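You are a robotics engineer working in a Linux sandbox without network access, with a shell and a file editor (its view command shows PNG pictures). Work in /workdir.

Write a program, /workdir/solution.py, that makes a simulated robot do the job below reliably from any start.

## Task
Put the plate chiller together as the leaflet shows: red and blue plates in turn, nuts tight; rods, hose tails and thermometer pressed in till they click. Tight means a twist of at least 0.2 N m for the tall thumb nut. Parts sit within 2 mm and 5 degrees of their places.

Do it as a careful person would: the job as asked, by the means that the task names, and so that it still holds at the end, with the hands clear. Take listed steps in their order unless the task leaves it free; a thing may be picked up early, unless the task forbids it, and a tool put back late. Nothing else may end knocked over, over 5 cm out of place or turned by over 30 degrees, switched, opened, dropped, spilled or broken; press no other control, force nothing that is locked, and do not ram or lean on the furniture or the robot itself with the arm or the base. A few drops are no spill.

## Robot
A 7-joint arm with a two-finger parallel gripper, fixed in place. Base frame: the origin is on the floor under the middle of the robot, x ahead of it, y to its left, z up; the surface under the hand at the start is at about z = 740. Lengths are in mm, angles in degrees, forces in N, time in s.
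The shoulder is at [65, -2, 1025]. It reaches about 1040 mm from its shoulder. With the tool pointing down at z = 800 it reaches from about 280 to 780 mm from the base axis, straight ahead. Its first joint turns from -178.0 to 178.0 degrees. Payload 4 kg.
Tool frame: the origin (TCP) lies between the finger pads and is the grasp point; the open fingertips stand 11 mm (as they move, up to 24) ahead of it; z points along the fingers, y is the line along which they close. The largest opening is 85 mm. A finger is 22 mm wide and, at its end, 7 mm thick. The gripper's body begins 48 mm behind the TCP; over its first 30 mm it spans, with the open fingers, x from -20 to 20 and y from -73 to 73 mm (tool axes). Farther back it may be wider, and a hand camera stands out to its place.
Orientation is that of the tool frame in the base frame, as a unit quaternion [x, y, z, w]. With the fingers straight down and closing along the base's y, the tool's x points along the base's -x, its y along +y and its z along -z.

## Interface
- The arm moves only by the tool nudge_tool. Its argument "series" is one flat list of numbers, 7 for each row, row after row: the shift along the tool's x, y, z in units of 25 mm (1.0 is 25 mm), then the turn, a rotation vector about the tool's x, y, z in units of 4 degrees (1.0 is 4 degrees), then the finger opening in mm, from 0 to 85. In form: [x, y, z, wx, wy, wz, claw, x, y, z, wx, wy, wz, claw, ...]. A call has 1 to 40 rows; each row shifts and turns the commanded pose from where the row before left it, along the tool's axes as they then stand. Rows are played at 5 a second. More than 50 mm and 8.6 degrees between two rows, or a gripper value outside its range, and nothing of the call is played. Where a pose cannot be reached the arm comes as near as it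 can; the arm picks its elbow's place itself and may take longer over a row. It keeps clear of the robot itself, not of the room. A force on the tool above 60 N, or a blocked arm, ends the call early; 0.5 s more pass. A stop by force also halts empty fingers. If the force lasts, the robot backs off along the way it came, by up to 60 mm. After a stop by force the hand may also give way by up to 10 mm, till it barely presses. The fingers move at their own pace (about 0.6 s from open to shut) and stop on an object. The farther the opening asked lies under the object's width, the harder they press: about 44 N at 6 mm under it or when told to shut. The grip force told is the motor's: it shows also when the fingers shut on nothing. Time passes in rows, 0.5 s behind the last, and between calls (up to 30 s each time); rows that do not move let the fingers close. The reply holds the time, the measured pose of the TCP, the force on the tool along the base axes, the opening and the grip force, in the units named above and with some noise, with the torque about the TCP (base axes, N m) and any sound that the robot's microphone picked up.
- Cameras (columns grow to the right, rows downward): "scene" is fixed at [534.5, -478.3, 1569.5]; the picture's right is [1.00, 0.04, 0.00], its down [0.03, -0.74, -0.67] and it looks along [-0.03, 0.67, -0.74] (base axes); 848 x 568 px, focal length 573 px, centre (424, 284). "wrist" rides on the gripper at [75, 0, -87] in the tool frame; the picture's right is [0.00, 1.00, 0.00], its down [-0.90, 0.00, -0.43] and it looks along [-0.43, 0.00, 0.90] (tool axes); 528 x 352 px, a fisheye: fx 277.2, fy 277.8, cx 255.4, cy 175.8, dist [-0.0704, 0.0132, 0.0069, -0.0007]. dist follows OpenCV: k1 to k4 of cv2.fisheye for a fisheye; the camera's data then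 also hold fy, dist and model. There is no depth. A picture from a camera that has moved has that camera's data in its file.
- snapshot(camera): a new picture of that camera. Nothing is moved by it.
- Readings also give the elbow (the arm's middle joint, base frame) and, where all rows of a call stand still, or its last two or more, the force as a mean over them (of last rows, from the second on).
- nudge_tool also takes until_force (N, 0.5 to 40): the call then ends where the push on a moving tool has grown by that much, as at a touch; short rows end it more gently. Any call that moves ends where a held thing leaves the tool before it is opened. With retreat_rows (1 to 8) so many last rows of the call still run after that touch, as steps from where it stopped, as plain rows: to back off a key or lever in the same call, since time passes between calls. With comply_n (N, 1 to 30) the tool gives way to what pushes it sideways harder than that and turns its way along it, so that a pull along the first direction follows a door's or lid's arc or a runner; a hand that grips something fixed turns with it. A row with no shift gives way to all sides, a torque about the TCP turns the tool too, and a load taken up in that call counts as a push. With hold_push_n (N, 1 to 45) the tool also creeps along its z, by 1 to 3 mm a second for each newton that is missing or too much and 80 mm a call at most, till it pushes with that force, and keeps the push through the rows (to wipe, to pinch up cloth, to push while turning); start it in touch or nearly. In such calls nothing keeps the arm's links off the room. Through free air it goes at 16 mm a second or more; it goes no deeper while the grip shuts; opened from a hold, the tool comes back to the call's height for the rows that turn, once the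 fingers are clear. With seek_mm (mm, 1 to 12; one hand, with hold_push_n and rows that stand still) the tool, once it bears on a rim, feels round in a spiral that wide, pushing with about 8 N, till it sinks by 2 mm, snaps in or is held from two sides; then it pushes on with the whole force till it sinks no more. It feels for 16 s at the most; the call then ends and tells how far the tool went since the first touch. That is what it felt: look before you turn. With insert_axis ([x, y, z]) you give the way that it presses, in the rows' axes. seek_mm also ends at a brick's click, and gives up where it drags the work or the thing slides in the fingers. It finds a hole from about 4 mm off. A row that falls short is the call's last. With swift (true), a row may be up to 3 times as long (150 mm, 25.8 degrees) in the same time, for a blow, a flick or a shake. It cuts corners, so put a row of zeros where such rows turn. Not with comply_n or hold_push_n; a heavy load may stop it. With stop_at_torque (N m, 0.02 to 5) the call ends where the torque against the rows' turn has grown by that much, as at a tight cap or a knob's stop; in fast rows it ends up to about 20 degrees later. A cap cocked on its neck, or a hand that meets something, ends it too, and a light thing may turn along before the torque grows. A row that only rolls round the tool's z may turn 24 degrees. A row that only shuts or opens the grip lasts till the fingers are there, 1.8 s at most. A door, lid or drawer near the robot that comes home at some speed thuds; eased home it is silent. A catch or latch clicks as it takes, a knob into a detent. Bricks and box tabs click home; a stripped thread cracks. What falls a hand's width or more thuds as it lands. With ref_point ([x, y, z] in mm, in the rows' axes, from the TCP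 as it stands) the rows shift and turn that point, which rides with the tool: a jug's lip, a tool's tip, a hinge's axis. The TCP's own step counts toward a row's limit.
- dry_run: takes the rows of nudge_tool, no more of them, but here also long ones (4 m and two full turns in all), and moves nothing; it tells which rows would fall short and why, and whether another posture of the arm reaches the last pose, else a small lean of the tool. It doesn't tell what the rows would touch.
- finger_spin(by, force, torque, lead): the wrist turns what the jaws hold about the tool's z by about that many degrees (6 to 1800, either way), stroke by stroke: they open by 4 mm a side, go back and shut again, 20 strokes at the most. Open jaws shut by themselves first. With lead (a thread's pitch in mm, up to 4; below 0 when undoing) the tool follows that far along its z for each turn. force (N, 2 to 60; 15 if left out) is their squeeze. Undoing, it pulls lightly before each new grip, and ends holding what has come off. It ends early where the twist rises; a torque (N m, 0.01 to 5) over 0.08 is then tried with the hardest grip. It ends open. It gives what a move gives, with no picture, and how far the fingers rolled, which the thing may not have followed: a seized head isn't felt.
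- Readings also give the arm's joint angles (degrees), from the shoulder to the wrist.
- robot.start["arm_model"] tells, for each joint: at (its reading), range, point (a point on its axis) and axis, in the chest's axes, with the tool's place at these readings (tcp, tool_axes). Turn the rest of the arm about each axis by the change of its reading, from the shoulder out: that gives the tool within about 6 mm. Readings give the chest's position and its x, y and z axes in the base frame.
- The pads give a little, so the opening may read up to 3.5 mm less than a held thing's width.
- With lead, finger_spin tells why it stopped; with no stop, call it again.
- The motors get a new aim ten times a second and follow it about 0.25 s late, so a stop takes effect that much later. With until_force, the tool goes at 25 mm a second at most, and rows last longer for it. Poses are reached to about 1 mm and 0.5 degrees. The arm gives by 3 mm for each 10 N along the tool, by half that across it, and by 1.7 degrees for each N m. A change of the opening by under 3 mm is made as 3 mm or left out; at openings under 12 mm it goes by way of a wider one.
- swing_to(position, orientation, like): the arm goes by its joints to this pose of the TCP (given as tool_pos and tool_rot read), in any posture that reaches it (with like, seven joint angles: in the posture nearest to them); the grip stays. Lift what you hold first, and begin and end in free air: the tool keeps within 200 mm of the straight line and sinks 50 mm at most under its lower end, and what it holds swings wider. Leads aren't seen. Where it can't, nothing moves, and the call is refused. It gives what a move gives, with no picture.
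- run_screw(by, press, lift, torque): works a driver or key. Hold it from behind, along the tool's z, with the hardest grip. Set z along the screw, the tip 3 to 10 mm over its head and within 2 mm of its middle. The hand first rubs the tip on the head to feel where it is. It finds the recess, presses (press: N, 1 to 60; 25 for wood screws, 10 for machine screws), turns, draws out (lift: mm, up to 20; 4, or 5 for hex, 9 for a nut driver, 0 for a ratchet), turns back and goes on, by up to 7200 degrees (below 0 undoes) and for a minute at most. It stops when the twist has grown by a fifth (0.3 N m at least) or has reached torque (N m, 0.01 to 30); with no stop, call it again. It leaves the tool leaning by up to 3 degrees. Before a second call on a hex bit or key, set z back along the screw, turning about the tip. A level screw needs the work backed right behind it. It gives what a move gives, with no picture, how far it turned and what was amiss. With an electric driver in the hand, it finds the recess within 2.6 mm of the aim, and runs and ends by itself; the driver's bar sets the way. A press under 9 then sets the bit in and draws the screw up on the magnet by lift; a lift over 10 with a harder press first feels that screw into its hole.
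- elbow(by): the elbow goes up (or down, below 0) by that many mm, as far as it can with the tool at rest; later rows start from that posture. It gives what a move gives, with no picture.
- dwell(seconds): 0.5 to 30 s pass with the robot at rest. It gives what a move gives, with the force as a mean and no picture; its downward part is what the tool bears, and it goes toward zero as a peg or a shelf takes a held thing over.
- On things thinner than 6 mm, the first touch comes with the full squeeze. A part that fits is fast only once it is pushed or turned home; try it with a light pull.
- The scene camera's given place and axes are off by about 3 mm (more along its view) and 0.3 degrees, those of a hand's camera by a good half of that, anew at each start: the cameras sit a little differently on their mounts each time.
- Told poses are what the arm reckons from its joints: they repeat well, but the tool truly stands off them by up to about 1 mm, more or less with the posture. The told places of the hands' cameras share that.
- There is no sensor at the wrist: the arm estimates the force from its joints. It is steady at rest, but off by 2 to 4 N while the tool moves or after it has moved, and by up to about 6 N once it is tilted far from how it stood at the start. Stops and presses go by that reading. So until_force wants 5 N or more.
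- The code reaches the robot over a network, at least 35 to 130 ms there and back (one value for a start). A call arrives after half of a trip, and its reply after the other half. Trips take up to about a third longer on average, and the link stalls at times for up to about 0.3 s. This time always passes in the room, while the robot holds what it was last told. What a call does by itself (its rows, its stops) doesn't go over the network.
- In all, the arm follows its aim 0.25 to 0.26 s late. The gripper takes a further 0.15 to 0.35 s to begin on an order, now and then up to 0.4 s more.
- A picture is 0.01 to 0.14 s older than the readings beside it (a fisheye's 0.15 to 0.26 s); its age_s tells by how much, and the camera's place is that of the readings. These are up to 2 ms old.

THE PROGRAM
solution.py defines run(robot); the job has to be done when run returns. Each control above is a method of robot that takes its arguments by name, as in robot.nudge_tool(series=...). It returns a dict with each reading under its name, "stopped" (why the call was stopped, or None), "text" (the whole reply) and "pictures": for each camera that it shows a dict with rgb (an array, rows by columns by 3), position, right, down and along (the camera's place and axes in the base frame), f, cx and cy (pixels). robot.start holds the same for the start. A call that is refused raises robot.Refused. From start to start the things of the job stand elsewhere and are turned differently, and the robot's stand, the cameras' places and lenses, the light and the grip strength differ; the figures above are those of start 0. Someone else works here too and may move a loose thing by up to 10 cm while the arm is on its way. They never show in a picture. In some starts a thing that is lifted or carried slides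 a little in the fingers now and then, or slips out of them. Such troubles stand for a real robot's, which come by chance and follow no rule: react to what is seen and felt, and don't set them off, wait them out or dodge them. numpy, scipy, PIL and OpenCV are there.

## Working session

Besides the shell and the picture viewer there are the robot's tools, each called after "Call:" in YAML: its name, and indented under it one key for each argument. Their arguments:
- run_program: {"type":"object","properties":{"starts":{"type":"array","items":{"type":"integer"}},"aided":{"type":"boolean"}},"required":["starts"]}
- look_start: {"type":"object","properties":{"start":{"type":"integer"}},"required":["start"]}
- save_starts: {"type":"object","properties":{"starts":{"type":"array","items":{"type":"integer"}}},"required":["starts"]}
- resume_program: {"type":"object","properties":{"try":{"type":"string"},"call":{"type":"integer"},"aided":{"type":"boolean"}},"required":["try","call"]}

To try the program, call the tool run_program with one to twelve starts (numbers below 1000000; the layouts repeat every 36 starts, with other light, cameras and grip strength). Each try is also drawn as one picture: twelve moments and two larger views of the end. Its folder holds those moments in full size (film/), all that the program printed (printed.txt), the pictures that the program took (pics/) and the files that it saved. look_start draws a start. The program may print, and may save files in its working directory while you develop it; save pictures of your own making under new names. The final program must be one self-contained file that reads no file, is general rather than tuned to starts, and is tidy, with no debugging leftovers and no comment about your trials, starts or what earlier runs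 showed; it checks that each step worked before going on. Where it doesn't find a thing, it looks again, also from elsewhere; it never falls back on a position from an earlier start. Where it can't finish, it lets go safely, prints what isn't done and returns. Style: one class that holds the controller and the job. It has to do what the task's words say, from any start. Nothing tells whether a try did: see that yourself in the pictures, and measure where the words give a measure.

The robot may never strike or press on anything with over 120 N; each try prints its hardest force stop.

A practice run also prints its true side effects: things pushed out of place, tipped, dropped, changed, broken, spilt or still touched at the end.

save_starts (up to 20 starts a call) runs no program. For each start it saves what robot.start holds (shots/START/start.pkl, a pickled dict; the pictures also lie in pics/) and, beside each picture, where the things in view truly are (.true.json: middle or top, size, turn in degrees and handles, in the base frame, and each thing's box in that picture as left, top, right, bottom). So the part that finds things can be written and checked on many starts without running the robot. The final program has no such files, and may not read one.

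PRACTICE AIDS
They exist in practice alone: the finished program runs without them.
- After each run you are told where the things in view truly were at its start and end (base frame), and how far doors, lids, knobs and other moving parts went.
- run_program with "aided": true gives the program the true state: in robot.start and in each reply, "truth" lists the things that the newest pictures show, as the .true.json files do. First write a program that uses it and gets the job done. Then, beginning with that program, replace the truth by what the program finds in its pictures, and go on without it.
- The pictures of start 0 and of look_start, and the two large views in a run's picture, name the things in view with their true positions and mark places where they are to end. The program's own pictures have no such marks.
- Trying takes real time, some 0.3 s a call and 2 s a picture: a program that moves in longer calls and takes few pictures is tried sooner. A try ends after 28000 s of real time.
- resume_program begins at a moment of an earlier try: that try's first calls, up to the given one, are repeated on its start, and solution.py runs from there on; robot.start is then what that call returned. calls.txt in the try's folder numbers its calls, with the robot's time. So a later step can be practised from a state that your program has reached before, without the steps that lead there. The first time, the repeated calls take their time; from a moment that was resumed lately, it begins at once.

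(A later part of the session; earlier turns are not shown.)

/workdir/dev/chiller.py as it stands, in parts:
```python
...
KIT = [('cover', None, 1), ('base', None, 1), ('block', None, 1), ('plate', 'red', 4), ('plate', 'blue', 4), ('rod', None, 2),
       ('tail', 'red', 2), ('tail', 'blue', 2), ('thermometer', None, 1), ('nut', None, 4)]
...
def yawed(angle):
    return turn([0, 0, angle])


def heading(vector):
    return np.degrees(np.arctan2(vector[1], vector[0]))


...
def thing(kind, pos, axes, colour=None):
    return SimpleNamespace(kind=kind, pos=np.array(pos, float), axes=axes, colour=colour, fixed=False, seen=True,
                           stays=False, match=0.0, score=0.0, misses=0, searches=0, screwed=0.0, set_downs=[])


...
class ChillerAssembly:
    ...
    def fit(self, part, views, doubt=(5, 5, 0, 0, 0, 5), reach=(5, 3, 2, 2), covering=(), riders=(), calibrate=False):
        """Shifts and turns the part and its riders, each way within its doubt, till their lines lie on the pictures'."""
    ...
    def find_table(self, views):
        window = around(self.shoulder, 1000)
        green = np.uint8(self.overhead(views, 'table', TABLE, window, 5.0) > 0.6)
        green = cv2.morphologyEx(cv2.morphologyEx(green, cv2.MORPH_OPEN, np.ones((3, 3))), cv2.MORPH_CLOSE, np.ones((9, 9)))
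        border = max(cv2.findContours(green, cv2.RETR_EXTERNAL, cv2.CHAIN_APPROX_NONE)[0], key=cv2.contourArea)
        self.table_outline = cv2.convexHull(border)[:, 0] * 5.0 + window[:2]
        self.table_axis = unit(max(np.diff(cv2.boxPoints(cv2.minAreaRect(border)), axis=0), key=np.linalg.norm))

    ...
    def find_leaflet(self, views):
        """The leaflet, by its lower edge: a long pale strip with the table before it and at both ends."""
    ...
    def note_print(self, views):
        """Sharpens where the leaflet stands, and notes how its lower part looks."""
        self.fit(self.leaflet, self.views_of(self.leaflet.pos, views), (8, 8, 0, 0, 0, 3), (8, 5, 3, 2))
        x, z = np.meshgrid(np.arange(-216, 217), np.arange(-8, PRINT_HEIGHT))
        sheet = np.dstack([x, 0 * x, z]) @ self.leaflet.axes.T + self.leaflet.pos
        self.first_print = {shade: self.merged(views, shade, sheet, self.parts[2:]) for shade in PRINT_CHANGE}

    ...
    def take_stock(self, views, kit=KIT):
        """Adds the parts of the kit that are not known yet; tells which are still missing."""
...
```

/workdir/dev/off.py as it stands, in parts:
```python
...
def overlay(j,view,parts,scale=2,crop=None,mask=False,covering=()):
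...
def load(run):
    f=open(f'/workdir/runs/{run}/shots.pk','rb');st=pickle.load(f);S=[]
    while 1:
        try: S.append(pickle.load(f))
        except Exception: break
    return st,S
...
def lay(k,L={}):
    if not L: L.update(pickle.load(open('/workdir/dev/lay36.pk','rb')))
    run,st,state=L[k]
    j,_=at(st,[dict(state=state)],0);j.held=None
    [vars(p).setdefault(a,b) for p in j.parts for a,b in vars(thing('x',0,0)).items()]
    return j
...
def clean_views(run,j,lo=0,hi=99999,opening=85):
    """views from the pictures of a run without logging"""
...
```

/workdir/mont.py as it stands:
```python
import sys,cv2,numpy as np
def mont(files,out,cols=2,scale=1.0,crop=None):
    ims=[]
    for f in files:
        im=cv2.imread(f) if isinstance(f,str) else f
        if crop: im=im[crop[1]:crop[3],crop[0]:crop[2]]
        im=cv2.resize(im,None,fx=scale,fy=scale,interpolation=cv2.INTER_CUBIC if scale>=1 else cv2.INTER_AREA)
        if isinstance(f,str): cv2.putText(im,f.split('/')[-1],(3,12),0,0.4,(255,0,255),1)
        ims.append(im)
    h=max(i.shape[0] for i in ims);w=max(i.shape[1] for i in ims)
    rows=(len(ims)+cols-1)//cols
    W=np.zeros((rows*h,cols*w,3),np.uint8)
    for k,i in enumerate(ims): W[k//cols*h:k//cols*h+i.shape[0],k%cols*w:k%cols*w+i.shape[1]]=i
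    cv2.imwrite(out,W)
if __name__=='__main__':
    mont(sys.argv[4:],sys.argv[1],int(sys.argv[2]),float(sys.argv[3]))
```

```bash
cd /workdir; cat dev/off.py; cat runs/030_start189/printed.txt; head -60 runs/030_start189/calls.txt | cut -c1-200
```

```text
"""offline helpers"""
import sys,pickle,time; sys.path.insert(0,'/workdir'); sys.path.insert(0,'/workdir/dev')
from chiller import *
from mont import mont
np.set_printoptions(precision=1,suppress=True,linewidth=200)
RUNS=['012_start0','012_start1','012_start2','012_start5','012_start9','012_start13','012_start15','012_start21','012_start23','012_start29','012_start31']
def job(run):
    V,st=pickle.load(open(f'/workdir/runs/{run}/shots.pkl','rb'))
    j=ChillerAssembly.__new__(ChillerAssembly)
    try: ChillerAssembly.__init__(j,SimpleNamespace(start=st))
    except Exception as e: print('init',e)
    W=[]
    for v in V:
        w=j.develop(v,v['tool_pos'],v['tool_axes'],v['opening']);w.rgb=v['rgb'];w.tag=v.get('tag');w.truth=v.get('truth');w.opening=v['opening'];W.append(w)
    return j,W,st
def overlay(j,view,parts,scale=2,crop=None,mask=False,covering=()):
    im=cv2.resize(view.rgb[...,::-1],None,fx=scale,fy=scale,interpolation=cv2.INTER_CUBIC)
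    if mask:
        m=cv2.resize(view.free,None,fx=scale,fy=scale,interpolation=cv2.INTER_NEAREST);c,_=cv2.findContours(m,cv2.RETR_LIST,cv2.CHAIN_APPROX_NONE);cv2.drawContours(im,c,-1,(255,255,0),1)
    for p in parts:
        if p.kind=='rack': continue
        loc,ac,fo,cl=j.measure_lines(p,view,2,covering);of=fo-(project(view,j.mount,loc@p.axes.T+p.pos)*ac).sum(1)
        for q,o,c in zip((project(view,j.mount,loc@p.axes.T+p.pos)+.5)*scale-.5,of,cl):
            cv2.circle(im,tuple(np.int32(np.round(q*4))),4,(0,255,255) if abs(o)<.9 and c>.5 else (255,0,255),-1,shift=2)
    if crop is not None:
        u=(project(view,j.mount,crop[0][None])[0]+.5)*scale
        im=cv2.getRectSubPix(im,crop[1],(float(u[0]),float(u[1])))
    return im
NAMES={'chiller base':'base','red gasket plate':'plate','blue gasket plate':'plate','black pressure plate':'cover','brass guide rod':'rod','tall thumb nut':'nut'}
def from_truth(t):
    k=NAMES[t['name']];return resting(k,t['centre'],yawed(t['yaw']),t['foot_top_z'][0],t['name'].split()[0] if k=='plate' else None)
def load(run):
    f=open(f'/workdir/runs/{run}/shots.pk','rb');st=pickle.load(f);S=[]
    while 1:
        try: S.append(pickle.load(f))
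        except Exception: break
    return st,S
def at(st,S,n):
    """job as it stood when picture n was taken, and the view"""
    import copy
    j=ChillerAssembly(SimpleNamespace(start=st));j.__dict__.update(copy.deepcopy(S[n]['state']));[vars(p).setdefault(k,0) for p in j.parts for k in('misses','screwed','searches','stays')];[vars(p).setdefault('set_downs',[]) for p in j.parts];j.table_axis=None if j.table_outline is None else unit(max(np.diff(cv2.boxPoints(cv2.minAreaRect(np.float32(j.table_outline))),axis=0),key=np.linalg.norm));j.parts+=[thing('foot',p.pos,yawed(heading(p.axes[:,0]))) for p in j.parts[:1] if not any(q.kind=='foot' for q in j.parts)];j.leaflet,j.foot=(j.parts[0],next(p for p in j.parts if p.kind=='foot')) if j.parts else (None,None);j.parts=j.parts and [j.leaflet,j.foot]+[p for p in j.parts if p.kind not in('leaflet','foot')];return j,(view(j,S[n]) if 'rgb' in S[n] else None)
def view(j,p):
    q=dict(p,rgb=cv2.imdecode(p['rgb'],1));s=p['state'];v=j.develop(q,s['pos'],s['axes'],s['opening']);v.rgb=q['rgb'];v.n=p['n'];return v
def show(run,ns,out='/workdir/v/a.png',cols=3,scale=1,marks=True):
    st,S=load(run);ims=[]
    for n in ns:
        j,v=at(st,S,n);im=overlay(j,v,j.parts if marks else [],scale,covering=[]);cv2.putText(im,'%s #%d %.0f'%(run,n,S[n]['clock']),(3,14),0,.5,(255,0,255),2);ims.append(im)
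    if out: mont(ims,out,cols)
    return ims
def plan(j,size=430,window=None,marks=()):
    w=j.table_window() if window is None else window;s=size/max(w[2]-w[0],w[3]-w[1])
    im=np.full((size,size,3),255,np.uint8);P=lambda p:np.int32(np.stack([(p[...,0]-w[0])*s,size-(p[...,1]-w[1])*s],-1))
    cv2.polylines(im,[P(j.table_outline)],True,(0,160,0),1)
    for r in (236,728): cv2.circle(im,tuple(int(v) for v in P(j.shoulder)),int(r*s),(200,200,200),1)
    for p in j.parts:
        c={'red':(0,0,220),'blue':(220,0,0)}.get(p.colour,(60,60,60))
        for q in pieces(p.kind): cv2.polylines(im,[cv2.convexHull(P(q@p.axes.T+p.pos))],True,c,1)
    for m in marks: cv2.circle(im,tuple(int(v) for v in P(m)),int(35*s),(255,0,255),1)
    return im
def layouts():
    for run,(st,parts,outl) in pickle.load(open('/workdir/dev/layouts.pk','rb')).items():
        j=ChillerAssembly(SimpleNamespace(start=st));j.parts=parts;j.table_outline=outl;[vars(p).setdefault(k,v) for p in parts for k,v in vars(thing('x',0,0)).items()];j.table_axis=unit(max(np.diff(cv2.boxPoints(cv2.minAreaRect(np.float32(outl))),axis=0),key=np.linalg.norm))
        for k in('base','block','cover'): setattr(j,k,next(p for p in parts if p.kind==k))
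        yield run,j
import glob,os,copy
def surveys(pattern='01[4-9]_*'):
    return [os.path.basename(os.path.dirname(f)) for f in sorted(glob.glob(f'/workdir/runs/{pattern}/shots.pk'))]
def after_survey(run):
    """job with leaflet, cover and mount as after calibration, and the ten views"""
    st,S=load(run)
    k=next(i for i,s in enumerate(S) if np.any(s['state']['mount']))
    j,_=at(st,S,k);V=[view(j,S[i]) for i in range(k)]
    full=at(st,S,next(i for i,s in enumerate(S) if s['state']['base'] is not None and any(p.kind=='rack' for p in s['state']['parts'])))[0]
    j.parts=[p for p in j.parts if p.kind in('leaflet','cover')];j.base=j.block=None
    return j,V,full
def lay(k,L={}):
    if not L: L.update(pickle.load(open('/workdir/dev/lay36.pk','rb')))
    run,st,state=L[k]
    j,_=at(st,[dict(state=state)],0);j.held=None
    [vars(p).setdefault(a,b) for p in j.parts for a,b in vars(thing('x',0,0)).items()]
    return j
import json
def clean_views(run,j,lo=0,hi=99999,opening=85):
    """views from the pictures of a run without logging"""
    P=sorted(glob.glob(f'/workdir/runs/{run}/pics/*_wrist.png'),key=lambda f:int(os.path.basename(f).split('_')[0]));V=[]
    for f in P:
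        n=int(os.path.basename(f).split('_')[0])
        if lo<=n<=hi:
            c=json.load(open(f[:-4]+'.json'));c['rgb']=cv2.imread(f)[...,::-1].copy()
            lens=np.array([c['right'],c['down'],c['along']]).T
            axes=lens@np.array([[0,1,0],[-.9026,0,-.4305],[-.4305,0,.9026]]);axes=Rotation.from_matrix(axes).as_matrix()
            v=j.develop(c,np.array(c['position'])-axes@[75,0,-87],axes,opening);v.rgb=c['rgb'];v.n=n;V.append(v)
    return V
Trying again: a pressure plate is not to be seen.
Trying again: a pressure plate is not to be seen.
Stopped: a pressure plate is not to be seen. Not done: finding the kit, guide rods, gasket plates, pressure plate, thumb nuts, hose tails, thermometer
1 7.6 s swing_to
2 9.0 s nudge_tool
3 10.1 s dwell
4 10.2 s snapshot
5 12.8 s nudge_tool
6 13.9 s dwell
7 14.0 s snapshot
8 16.7 s nudge_tool
9 17.8 s dwell
10 17.8 s snapshot
11 20.5 s nudge_tool
12 21.6 s dwell
13 21.7 s snapshot
14 24.3 s nudge_tool
15 25.4 s dwell
16 25.5 s snapshot
17 27.8 s nudge_tool
18 28.9 s dwell
19 29.0 s snapshot
20 31.4 s nudge_tool
21 32.5 s dwell
22 32.6 s snapshot
23 42.0 s nudge_tool
24 43.0 s dwell
25 43.1 s snapshot
26 47.8 s nudge_tool
27 48.9 s dwell
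28 49.0 s snapshot
29 53.6 s nudge_tool
30 54.7 s dwell
31 54.8 s snapshot
32 56.1 s nudge_tool
33 58.4 s swing_to
34 66.6 s nudge_tool
35 67.7 s dwell
36 67.8 s snapshot
37 68.7 s nudge_tool
38 71.1 s swing_to
39 79.3 s nudge_tool
40 80.4 s dwell
41 80.5 s snapshot
42 86.3 s nudge_tool
43 88.5 s swing_to
44 96.7 s nudge_tool
45 97.8 s dwell
46 97.9 s snapshot
47 98.7 s nudge_tool
48 100.8 s swing_to
49 105.4 s nudge_tool
50 106.5 s dwell
51 106.5 s snapshot
52 111.2 s nudge_tool
53 112.3 s dwell
54 112.4 s snapshot
55 120.4 s nudge_tool
56 123.2 s swing_to
57 127.8 s nudge_tool
58 128.9 s dwell
59 129.0 s snapshot
60 131.6 s nudge_tool
```

```bash
cd /workdir/dev; cat src/10_head.py | head -150; ls ../runs/030_start189/pics | head -40
```

```text
"""Puts the plate chiller together: rods, gasket plates, pressure plate, nuts, hose tails, thermometer."""
from copy import copy
from functools import lru_cache
from itertools import islice, product
from types import SimpleNamespace

import cv2
import numpy as np
from scipy.ndimage import gaussian_filter, map_coordinates
from scipy.spatial.distance import cdist
from scipy.spatial.transform import Rotation

TABLE = 740.0
UP = np.array([0.0, 0.0, 1.0])
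UPPER_ARM, FOREARM, WRIST_TO_TCP = 420.8, 314.4, 309.5
SHORTEST_SPAN, LONGEST_SPAN = 250.0, 726.0
CARRY_HEIGHT = 838.0
CAMERA_AT = np.array([75.0, 0.0, -88.0])
MAST = (-55, 165)
# How far the sloping rib on a finger's back may nudge a loose thing aside.
RIB_GIVE = 6.0

# The kit, in each part's own frame: mm, z up from its lower end. "cover" is the pressure plate,
# "back" a gasket plate that lies upside down, "foot" the sheet on which the leaflet stands.
PLATES, PLATE_WIDTH = ('plate', 'back'), 56
ROD_HOLES = [(-84, 0), (84, 0)]
STUDS = [(-44, -42), (44, 42), (-44, 42), (44, -42)]
SOCKETS = {'red': [(-64, -14.5), (64, 14.5)], 'blue': [(-64, 14.5), (64, -14.5)]}
WIDE_HOLES = [(x, -29.5) for x in (-66, -22, 22, 66)]
BLOCK_HOLES = {'rod': [(-66, 28.5, 14), (66, 28.5, 14)], 'thermometer': [(x, y, 8) for x, y in [(0, 28.5)] + WIDE_HOLES]}
RACK_PITCH, RACK_TOP = 86.0, TABLE + 14
KIT = [('cover', None, 1), ('base', None, 1), ('block', None, 1), ('plate', 'red', 4), ('plate', 'blue', 4), ('rod', None, 2),
       ('tail', 'red', 2), ('tail', 'blue', 2), ('thermometer', None, 1), ('nut', None, 4)]
PLATE_PITCH, THREAD_PITCH = 4.2, 1.25
# How far the thermometer's dial is from the tip of its stem.
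DIAL = 27.0
# How deep the parts that click go into their holes; a rod's wrong end stays higher than this over its seat.
ENTRY, WRONG_END = {'rod': 11.5, 'tail': 12, 'thermometer': 17.5}, 3.4
# Degrees of one stroke on a nut and till a nut meets the pressure plate; the twist that counts as tight.
STROKE, FREE_RUN, TIGHT = 216, 1400, 0.3
GASKET = [(-44, 26.2), (72, 26.2), (75.5, 23), (75.5, 7), (72, 3.8), (59, 2.5), (56.5, -1), (49, -23), (44, -26.2)]

# Boxes: x, y, half length, half width, bottom, top.
BOXES = {
    'base': [(0, 0, 100, 56, 0, 15)],
    'block': [(0, 0, 82, 48, 0, 26.3)],
    'plate': [(0, 0, 91, 28, 0, 2.3), (0, 0, 76.5, 27.5, 2.3, 4.2)],
    'back': [(0, 0, 91, 28, 0, 4.2)],
    'cover': [(0, 0, 97, 28, 0, 10), (-44, 0, 13, 55, 0, 10), (44, 0, 13, 55, 0, 10)],
    'rack': [(x, 0, 6, 165, 0, 14) for x in (-50, 50)] + [(0, y, 44, 6, 0, 10) for y in (-86, 86)],
    'leaflet': [(0, 1.5, 213, 1.5, 0, 302)],
    'foot': [(x, 101, 35.5, 97, 0, 1) for x in np.arange(-177.5, 178, 71)],
}
# Round pieces: x, y, bottom, top, radius.
ROUNDS = {
    'base': [(x, y, 15, 83, 4) for x, y in STUDS],
    'cover': [(x, y, 10, 25, 10.5) for x, y in SOCKETS['red'] + SOCKETS['blue']] + [(0, 0, 10, 28, 7)],
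    'rod': [(0, 0, 0, 11.5, 3), (0, 0, 11.5, 66, 4), (0, 0, 66, 71, 3.1), (0, 0, 71, 75, 2)],
    'nut': [(0, 0, 0, 17, 7), (0, 0, 17, 27, 12.7)],
    'tail': [(0, 0, 0, 12.5, 5.4), (0, 0, 12.5, 27.8, 8.9), (0, 0, 27.8, 50.8, 6.1)],
    'thermometer': [(0, 0, 0, 19.7, 2.25), (0, 0, 19.7, 29.8, 22.1)],
}
# Holes and painted circles: x, y, z, radius, the shade that is stronger inside.
CIRCLES = {
    'base': [(x, y, 15, 3.2, 'dark') for x, y in ROD_HOLES],
    'block': [(x, y, 26.3, 6.5, 'dark') for x, y in WIDE_HOLES],
    'back': [(x, y, 4.2, 6.5, 'any') for x, y in SOCKETS['red'] + SOCKETS['blue']],
    'cover': ([(x, y, 24, 6.6, 'dark') for x, y in SOCKETS['red'] + SOCKETS['blue']] + [(0, 0, 28, 7, 'any')]
              + [(x, y, 10, 4.9, 'any') for x, y in STUDS + ROD_HOLES]),
    'nut': [(0, 0, 27, 4.2, 'dark'), (0, 0, 0, 4.2, 'dark')],
    'tail': [(0, 0, 50.8, 4, 'dark'), (0, 0, 0, 3.5, 'dark')],
    'thermometer': [(0, 0, 29.8, 19.9, 'light')],
}
# How a part can lie: the tilt of its z, and the place along z that shows best from above.
RESTS = {
    'base': [(0, 15)], 'block': [(0, 25)], 'cover': [(0, 8)], 'plate': [(0, 3)], 'back': [(0, 4)], 'rod': [(90, 37)],
    'nut': [(0, 27), (72, 18), (90, 18), (180, 17)], 'tail': [(90, 25), (0, 25), (180, 25)],
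    'thermometer': [(42.6, 28), (180, 20)],
}
# Least score of the shape seen from above, and least share of its lines, for a part to count as seen.
LEAST_SCORE = {'base': 0.4, 'block': 0.4, 'cover': 0.45, 'plate': 0.2, 'back': 0.4, 'rod': 0.2, 'nut': 0.3, 'tail': 0.5,
               'thermometer': 0.3}
LEAST_MATCH = {'base': 0.35, 'block': 0.35, 'cover': 0.35, 'plate': 0.33, 'back': 0.35, 'rod': 0.31, 'nut': 0.33,
               'tail': 0.33, 'thermometer': 0.33}
# Gripped along its z: the width there, the deepest and the shallowest place for the fingertips, the most slant.
END_GRIPS = {'rod': (8, 39, 51, 0), 'plate': (56, -11.5, 2.5, 0), 'cover': (14, 11.5, 17.5, 16), 'nut': (25.5, 3, 21, 16),
             'tail': (13, 29, 37, 0), 'thermometer': (44, 10, 22, 16)}
# Gripped from aside: the width and the place along z, the best first.
SIDE_GRIPS = {'rod': [(8, 34), (8, 50), (8, 16)], 'nut': [(25.5, 22), (14, 5)], 'tail': [(18, 21), (13, 42), (12.4, 0)],
              'thermometer': [(44, 23.5)]}
# Tilts at which a part may be set down to be gripped anew, the most helpful first.
SET_DOWN_TILTS = {'rod': (90,), 'nut': (0, 85), 'tail': (0, 90), 'thermometer': (42.6, 70)}
# How far a held part may be from where it is thought: along and about x, y and z.
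HOLD_DOUBT = {'rod': (1, 1, 2, 2, 2, 0), 'plate': (1, 1, 3, 1.5, 1.5, 0.5), 'cover': (1, 1, 3, 1, 1, 1.5),
              'nut': (0.3, 0.3, 2, 0, 0, 0), 'tail': (0.3, 0.3, 2, 0, 0, 0), 'thermometer': (2, 2, 3, 1, 1, 0)}
NAMES = {'rod': 'guide rod', 'plate': 'gasket plate', 'back': 'gasket plate', 'cover': 'pressure plate',
         'nut': 'thumb nut', 'tail': 'hose tail'}
SHADES = {'base': 'grey', 'block': 'wood', 'cover': 'grey', 'back': 'grey', 'rod': 'wood', 'nut': 'grey', 'thermometer': 'grey'}
# The shade that gives a lost part away, where it is not the part's colour; the things that show the same shade, and those
# on which a finer test tells the two apart.
TINTS = {'rod': 'wood', 'back': 'grey', 'cover': 'red', 'nut': 'grey', 'thermometer': 'grey'}
ALIKE = {'red': ('cover',), 'blue': ('cover',), 'wood': ('rod',),
         'grey': ('cover', 'base', 'plate', 'rod', 'nut', 'thermometer')}
SIMILAR = {'red': ('cover',), 'blue': ('cover',), 'grey': ('cover',), 'wood': ('block', 'rack')}
BLIND, PLAIN, SIMILAR_GROUND = 0, 1, 2
# A part before the leaflet shows as a change in the print: up to this height, and by so much of these shades.
PRINT_HEIGHT, PRINT_CHANGE = 90, {'dark': 0.12, 'u': 0.1, 'v': 0.1}


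def turn(vector):
    """Rotation matrix of a rotation vector in degrees."""
    return cv2.Rodrigues(np.radians(np.asarray(vector, float)))[0]


def turn_vector(matrix):
    """Rotation vector, in degrees, of a rotation matrix."""
    return np.degrees(Rotation.from_matrix(matrix).as_rotvec())


def turn_between(a, b):
    """The shortest rotation vector from one direction to another."""
    return unit(np.cross(a, b)) * angle_between(a, b)


def lean_of(axes):
    """Rotation vector by which a tool with these axes leans away from pointing straight down."""
    return turn_between(-UP, axes[:, 2])


def yawed(angle):
    return turn([0, 0, angle])


def heading(vector):
    return np.degrees(np.arctan2(vector[1], vector[0]))


def wrap(angle, period=360.0):
    return (angle + period / 2) % period - period / 2


def unit(vector):
    return vector / (np.linalg.norm(vector, axis=-1, keepdims=True) + 1e-9)


def angle_between(a, b):
    return np.degrees(np.arccos(np.clip(unit(a) @ unit(b), -1, 1)))


def level_distance(a, b):
000_scene.json
000_scene.png
000_wrist.json
000_wrist.png
005_wrist.json
005_wrist.png
009_wrist.json
009_wrist.png
012_wrist.json
012_wrist.png
016_wrist.json
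016_wrist.png
019_wrist.json
019_wrist.png
023_wrist.json
023_wrist.png
027_wrist.json
027_wrist.png
031_wrist.json
031_wrist.png
035_wrist.json
035_wrist.png
039_wrist.json
039_wrist.png
045_wrist.json
045_wrist.png
051_wrist.json
051_wrist.png
058_wrist.json
058_wrist.png
064_wrist.json
064_wrist.png
068_wrist.json
068_wrist.png
075_wrist.json
075_wrist.png
078_wrist.json
078_wrist.png
084_wrist.json
084_wrist.png
```

```bash
cd /workdir/dev; grep -n "def shades" -A28 chiller.py; grep -n "def outline" -A60 chiller.py; grep -n "def run" -B2 -A45 chiller.py | head -140
```

```text
333:def shades(rgb, table):
334-    """How much each pixel looks like each material, judged against the table's colour."""
335-    tone = np.log(cv2.GaussianBlur(rgb.astype(np.float32), (0, 0), 0.7) + 8)
336-    u, v = tone[..., 0] - tone[..., 1] - table[0], tone[..., 2] - tone[..., 1] - table[1]
337-    solid = np.clip((np.hypot(u, v) - 0.03) / 0.11, 0, 1)
338-    maps = {'red': (u + 1.2 * np.minimum(v - 0.1, 0) - 0.22) / 0.4, 'blue': (v - u - 0.1) / 0.4,
339-            'wood': np.minimum(-0.02 - v, u - 0.1) / 0.1, 'brass': np.minimum(-0.2 - v, 0.3 - abs(u - 0.35)) / 0.15,
340-            'table': 1 - solid, 'grey': np.minimum(solid, 2 - np.hypot(u - 0.14, v - 0.13) / 0.09)}
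341-    maps = {name: np.clip(value, 0, 1).astype(np.float32) for name, value in maps.items()}
342-    light = np.exp(tone.mean(-1) - table[2])
343-    maps.update(light=light, dark=-light, redness=np.float32(u + np.minimum(v, 0)), blueness=np.float32(v - u),
344-                u=np.float32(u), v=np.float32(v))
345-    return maps
346-
347-
348-def outline(part, eye):
349-    """The part's lines that face the eye, in its own frame: points, directions, shade and whether it is a cord."""
350-    eye = (eye - part.pos) @ part.axes
351-    lines = []
352-
353-    def straight(a, b, shade='any', cord=False):
354-        a, b = np.array(a, float), np.array(b, float)
355-        count = int(np.clip(np.linalg.norm(b - a) / 3, 2, 24))
356-        lines.append((a + np.outer((np.arange(count) + 0.5) / count, b - a), np.tile(unit(b - a), (count, 1)), shade, cord))
357-
358-    def ring(x, y, z, radius, shade='any', cord=False):
359-        points = circle_points(x, y, z, radius, int(np.clip(2.5 * radius, 16, 40)))
360-        lines.append((points, np.cross(UP, points - [x, y, z]) / radius * np.sign(eye[2] - z), shade, cord))
361-
348:def outline(part, eye):
349-    """The part's lines that face the eye, in its own frame: points, directions, shade and whether it is a cord."""
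350-    eye = (eye - part.pos) @ part.axes
351-    lines = []
352-
353-    def straight(a, b, shade='any', cord=False):
354-        a, b = np.array(a, float), np.array(b, float)
355-        count = int(np.clip(np.linalg.norm(b - a) / 3, 2, 24))
356-        lines.append((a + np.outer((np.arange(count) + 0.5) / count, b - a), np.tile(unit(b - a), (count, 1)), shade, cord))
357-
358-    def ring(x, y, z, radius, shade='any', cord=False):
359-        points = circle_points(x, y, z, radius, int(np.clip(2.5 * radius, 16, 40)))
360-        lines.append((points, np.cross(UP, points - [x, y, z]) / radius * np.sign(eye[2] - z), shade, cord))
361-
362-    if part.kind == 'plate':
363-        side = 1 if part.colour == 'red' else -1
364-        loop = [(turned * x, turned * side * y, 3.5) for turned in (1, -1) for x, y in GASKET]
365-        for a, b in zip(loop, np.roll(loop, -1, 0)):
366-            straight(a, b, part.colour + 'ness', True)
367-        for x in (-1, 1):
368-            ring(64 * x, -14.5 * x * side, 3.5, 9, part.colour + 'ness', True)
369-    elif part.kind == 'leaflet':
370-        corners = [(-213, 0, 200), (-213, 0, 0), (213, 0, 0), (213, 0, 200)]
371-        for a, b in zip(corners, corners[1:]):
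372-            straight(a, b)
373-    else:
374-        for x, y, a, b, low, high in BOXES.get(part.kind, []):
375-            corners = np.array([(x - a, y - b), (x + a, y - b), (x + a, y + b), (x - a, y + b)], float)
376-            for start, end in zip(corners, np.roll(corners, -1, 0)):
377-                near = (eye[:2] - start) @ [end[1] - start[1], start[0] - end[0]] > 0
378-                z = low if near and part.kind != 'base' else high
379-                straight((*start, z), (*end, z))
380-                outer = gap(lines[-1][0] * [1, 1, 0] + (low + high) / 2 * UP, thing(part.kind, 0, np.eye(3))) > -0.1
381-                lines[-1] = (lines[-1][0][outer], lines[-1][1][outer], 'any', False)
382-    for x, y, low, high, radius in ROUNDS.get(part.kind, []) if part.kind != 'cover' else []:
383-        spread = np.degrees(np.arccos(min(1, radius / level_distance(eye, (x, y)))))
384-        for side in (-spread, spread):
385-            flank = [x, y, 0] + yawed(heading(eye - [x, y, 0]) + side) @ [radius, 0, 0]
386-            straight(flank + low * UP, flank + high * UP)
387-        rims = {'base': [], 'rod': {0, 75} & {low, high}, 'thermometer': {low, high} if low else []}
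388-        for z in rims.get(part.kind, [low, high]):
389-            ring(x, y, z, radius)
390-    for circle in CIRCLES.get(part.kind, []):
391-        ring(*circle)
392-    return lines
393-
394-
395-@lru_cache(None)
396-def probes(kind, colour):
397-    """Points from a part's middle: where its tint shows, just beside that, and on its surface."""
398-    part, body = thing(kind, 0, np.eye(3), colour), np.concatenate(pieces(kind))
399-    cloud = np.random.default_rng(0).uniform(body.min(0) - 10, body.max(0) + 10, (6000, 3))
400-    if kind == 'back':
401-        cloud[:, 2] = middle(kind)[2]
402-    if kind == 'plate':
403-        inside = np.concatenate([line[0] for line in outline(part, UP)])[::2]
404-    elif kind == 'cover':
405-        inside = np.concatenate([circle_points(x, y, z, 9, 16) for x, y in SOCKETS['red'] for z in (18, 24)])
406-    else:
407-        inside = cloud[gap(cloud, part) < 0]
408-    away = cdist(cloud, inside).min(1) if kind in BOXES else gap(cloud, part) + 3
1976-        self.move(place - 1.2 * UP)
1977-
1978:    def run_down(self, nut):
1979-        """Screws a nut down to just above the pressure plate, and notes what twist is read while it runs free."""
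1980-        place = self.fingers_on(nut)
1981-        while nut.screwed < FREE_RUN:
1982-            self.grip_nut(place)
1983-            self.roll(STROKE)
1984-            self.idle_twists.append(self.reply['moment'][2])
1985-            self.end_stroke(nut)
1986-        self.fingers_off()
1987-
1988-    def tighten(self, nut):
1989-        """Gives a nut one stroke; it is tight if the twist rises or the pads ride over the knob's ribs, twice over."""
1990-        self.grip_nut(self.fingers_on(nut))
1991-        signs = 0
1992-        for step in range(9):
1993-            if signs < 2:
1994-                before = self.opening
1995-                self.roll(STROKE / 9)
1996-                signs += (self.reply['moment'][2] - np.median(self.idle_twists) > TIGHT
1997-                          or step > 0 and self.opening > before + 0.2)
1998-        self.end_stroke(nut)
1999-        self.fingers_off()
2000-        return signs == 2
2001-
2002-    def end_stroke(self, nut):
2003-        self.jaws(34)
2004-        nut.screwed += STROKE
2005-        nut.pos = np.r_[nut.pos[:2], max(nut.pos[2] - THREAD_PITCH * STROKE / 360, self.cover.pos[2] + 9)]
2006-
2007-    def fingers_off(self):
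2008-        self.rise(TABLE + 126)
2009-        self.roll(self.joints[6] - 20)
2010-
2011-    def fingers_on(self, nut):
2012-        """Brings the open fingers round the nut's knob, just above the sockets; gives the tool's place."""
2013-        for _ in range(3):
2014-            over = np.r_[nut.pos[:2], TABLE + 126]
2015-            self.travel(over, facing(heading(over - self.shoulder) + np.clip(self.joints[6], -120, 120)), 36)
2016-            if self.sight_chiller(self.look()):
2017-                place = np.r_[nut.pos[:2], TABLE + 77.7 + fingertip(25)]
2018-                self.move(np.r_[place[:2], self.aim[2] - 4])
2019-                if self.feel(place) < 3:
2020-                    return place
2021-                self.rise()
2022-        raise RuntimeError('the fingers do not get round the thumb nut')
2023-
--
2111-        self.rise(TABLE + 220)
2112-
2113:    def run(self):
2114-        steps = [('finding the kit', lambda: self.attempt(self.survey)), ('guide rods', self.fit_rods),
2115-                 ('gasket plates', self.fit_plates), ('pressure plate', self.fit_cover), ('thumb nuts', self.fit_nuts),
2116-                 ('hose tails', self.fit_tails), ('thermometer', self.fit_thermometer)]
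2117-        try:
2118-            while steps:
2119-                steps[0][1]()
2120-                steps.pop(0)
2121-            print('The plate chiller is put together.')
2122-        except Exception as problem:
2123-            print(f'Stopped: {problem}. Not done:', ', '.join(name for name, _ in steps))
2124-        try:
2125-            self.attempt(self.let_go)
2126-        except Exception as problem:
2127-            print(f'The hand could not be cleared: {problem}.')
2128-
2129-
2130:def run(robot):
2131-    ChillerAssembly(robot).run()
```

```bash
cd /workdir/dev; cat > /tmp/c189.py <<'E'
from off import *
import pickle
j0=lay(9)
print([ (p.kind,p.pos) for p in j0.parts if p.kind=='cover'], j0.mount)
c=json.load(open('/workdir/runs/030_start189/pics/000_scene.json'))
j=lay(9);j.mount=np.zeros(6);j.table_colour=None
V=clean_views('030_start189',j,5,27)
print(j.table_colour)
j.base=j.block=j.cover=None
j.find_table(V);j.leaflet=j.find_leaflet(V);j.foot=thing('foot', j.leaflet.pos, yawed(heading(j.leaflet.axes[:, 0])));j.parts=[j.leaflet,j.foot];j.note_print(V)
print(j.take_stock(V,KIT[:1]),j.cover.pos,heading(j.cover.axes[:,0]),j.cover.match,j.cover.score)
C=clean_views('030_start189',j,31,39)
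ims=[overlay(j,v,[j.cover],2,crop=(j.cover.pos,(600,500))) for v in C]
print(j.fit(j.cover,C,reach=(8,6,4,3,2,2),calibrate=True),j.cover.pos,heading(j.cover.axes[:,0]),j.mount)
ims+=[overlay(j,v,[j.cover],2,crop=(j.cover.pos,(600,500))) for v in C]
mont(ims,'/workdir/v/a.png',3)
pickle.dump((j.parts,j.table_outline),open('/tmp/j189.pk','wb'))
E
PYTHONPATH=. python3 /tmp/c189.py
```

```text
Traceback (most recent call last):
  File "/tmp/c189.py", line 1, in <module>
    from off import *
  File "/workdir/dev/off.py", line 3, in <module>
    from chiller import *
  File "/workdir/dev/chiller.py", line 7, in <module>
    import cv2
ModuleNotFoundError: No module named 'cv2'
```

View /workdir/v/a.png

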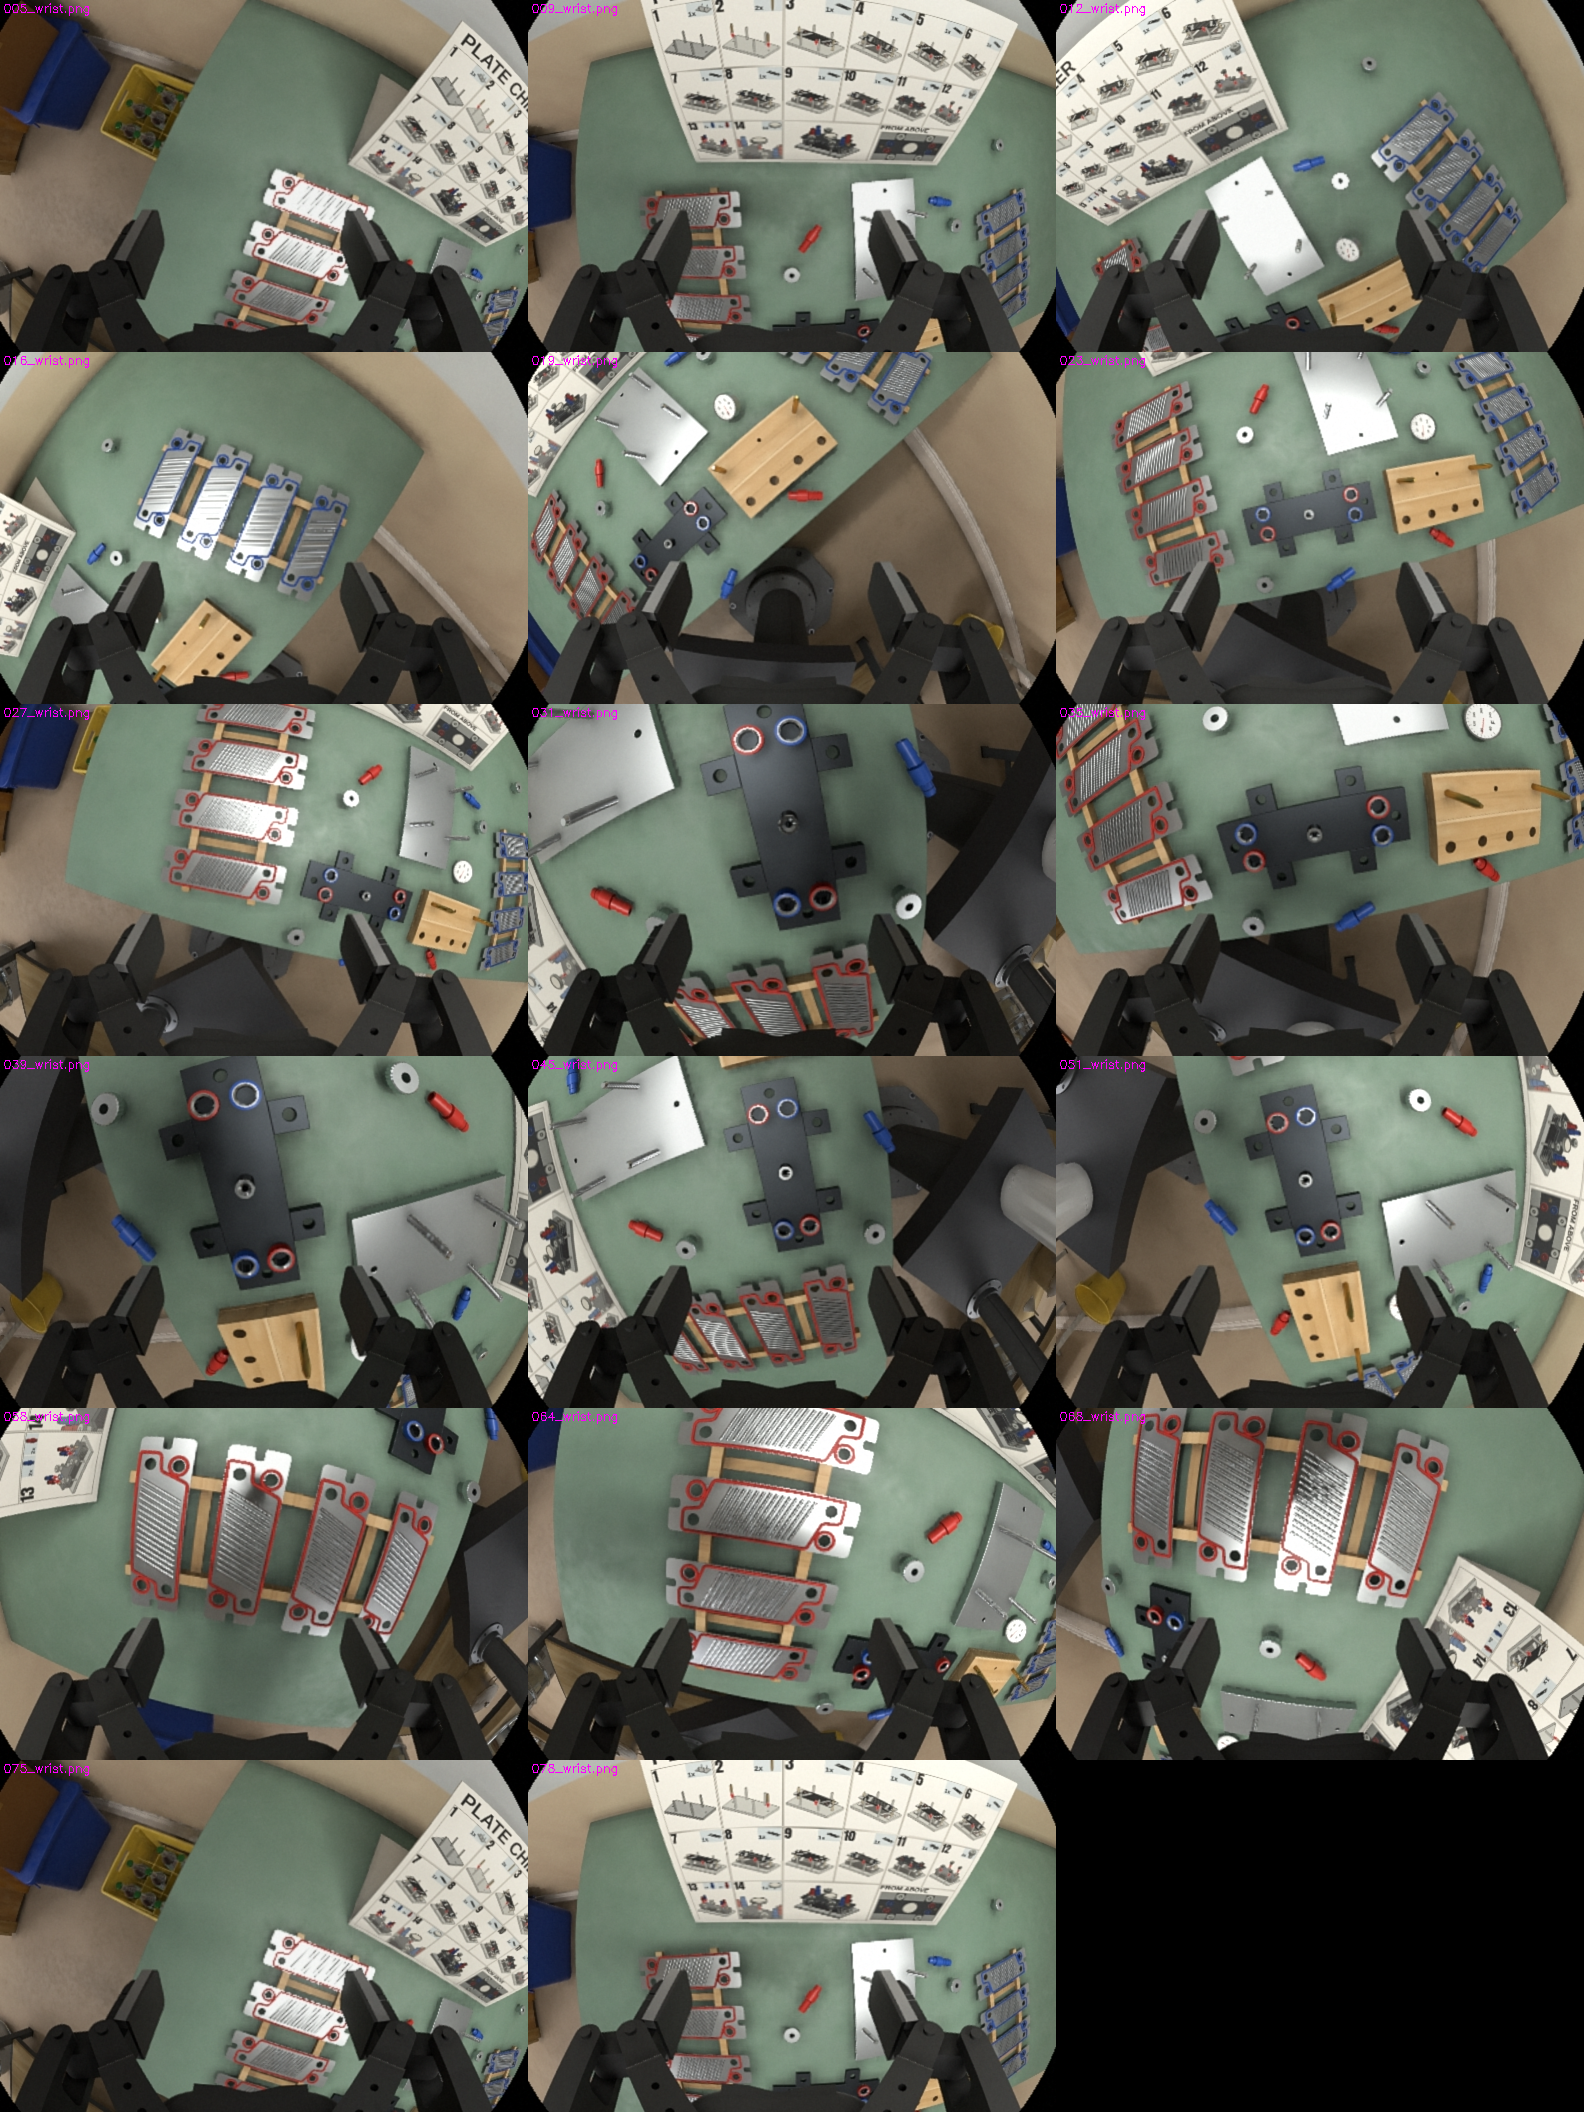

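```bash
cd /workdir/dev; sed -i '1i import sys; sys.path.insert(0,"/workdir/dev")' /tmp/c189.py; python3 /tmp/c189.py
```

```text
[('cover', array([369.7, 195.4, 740. ]))] [-0.4 -0.4 -1.8  0.1  0.1  0. ]
[-0.1 -0.1  5. ]
[] [371.5 199.8 740. ] 134.6984120218802 0.48145850320193745 0.6974626183509827
0.4070599884276167 [370.1 200.5 740. ] 134.59550491783853 [-2.5  0.1 -3.5 -0.   0.   0. ]
```

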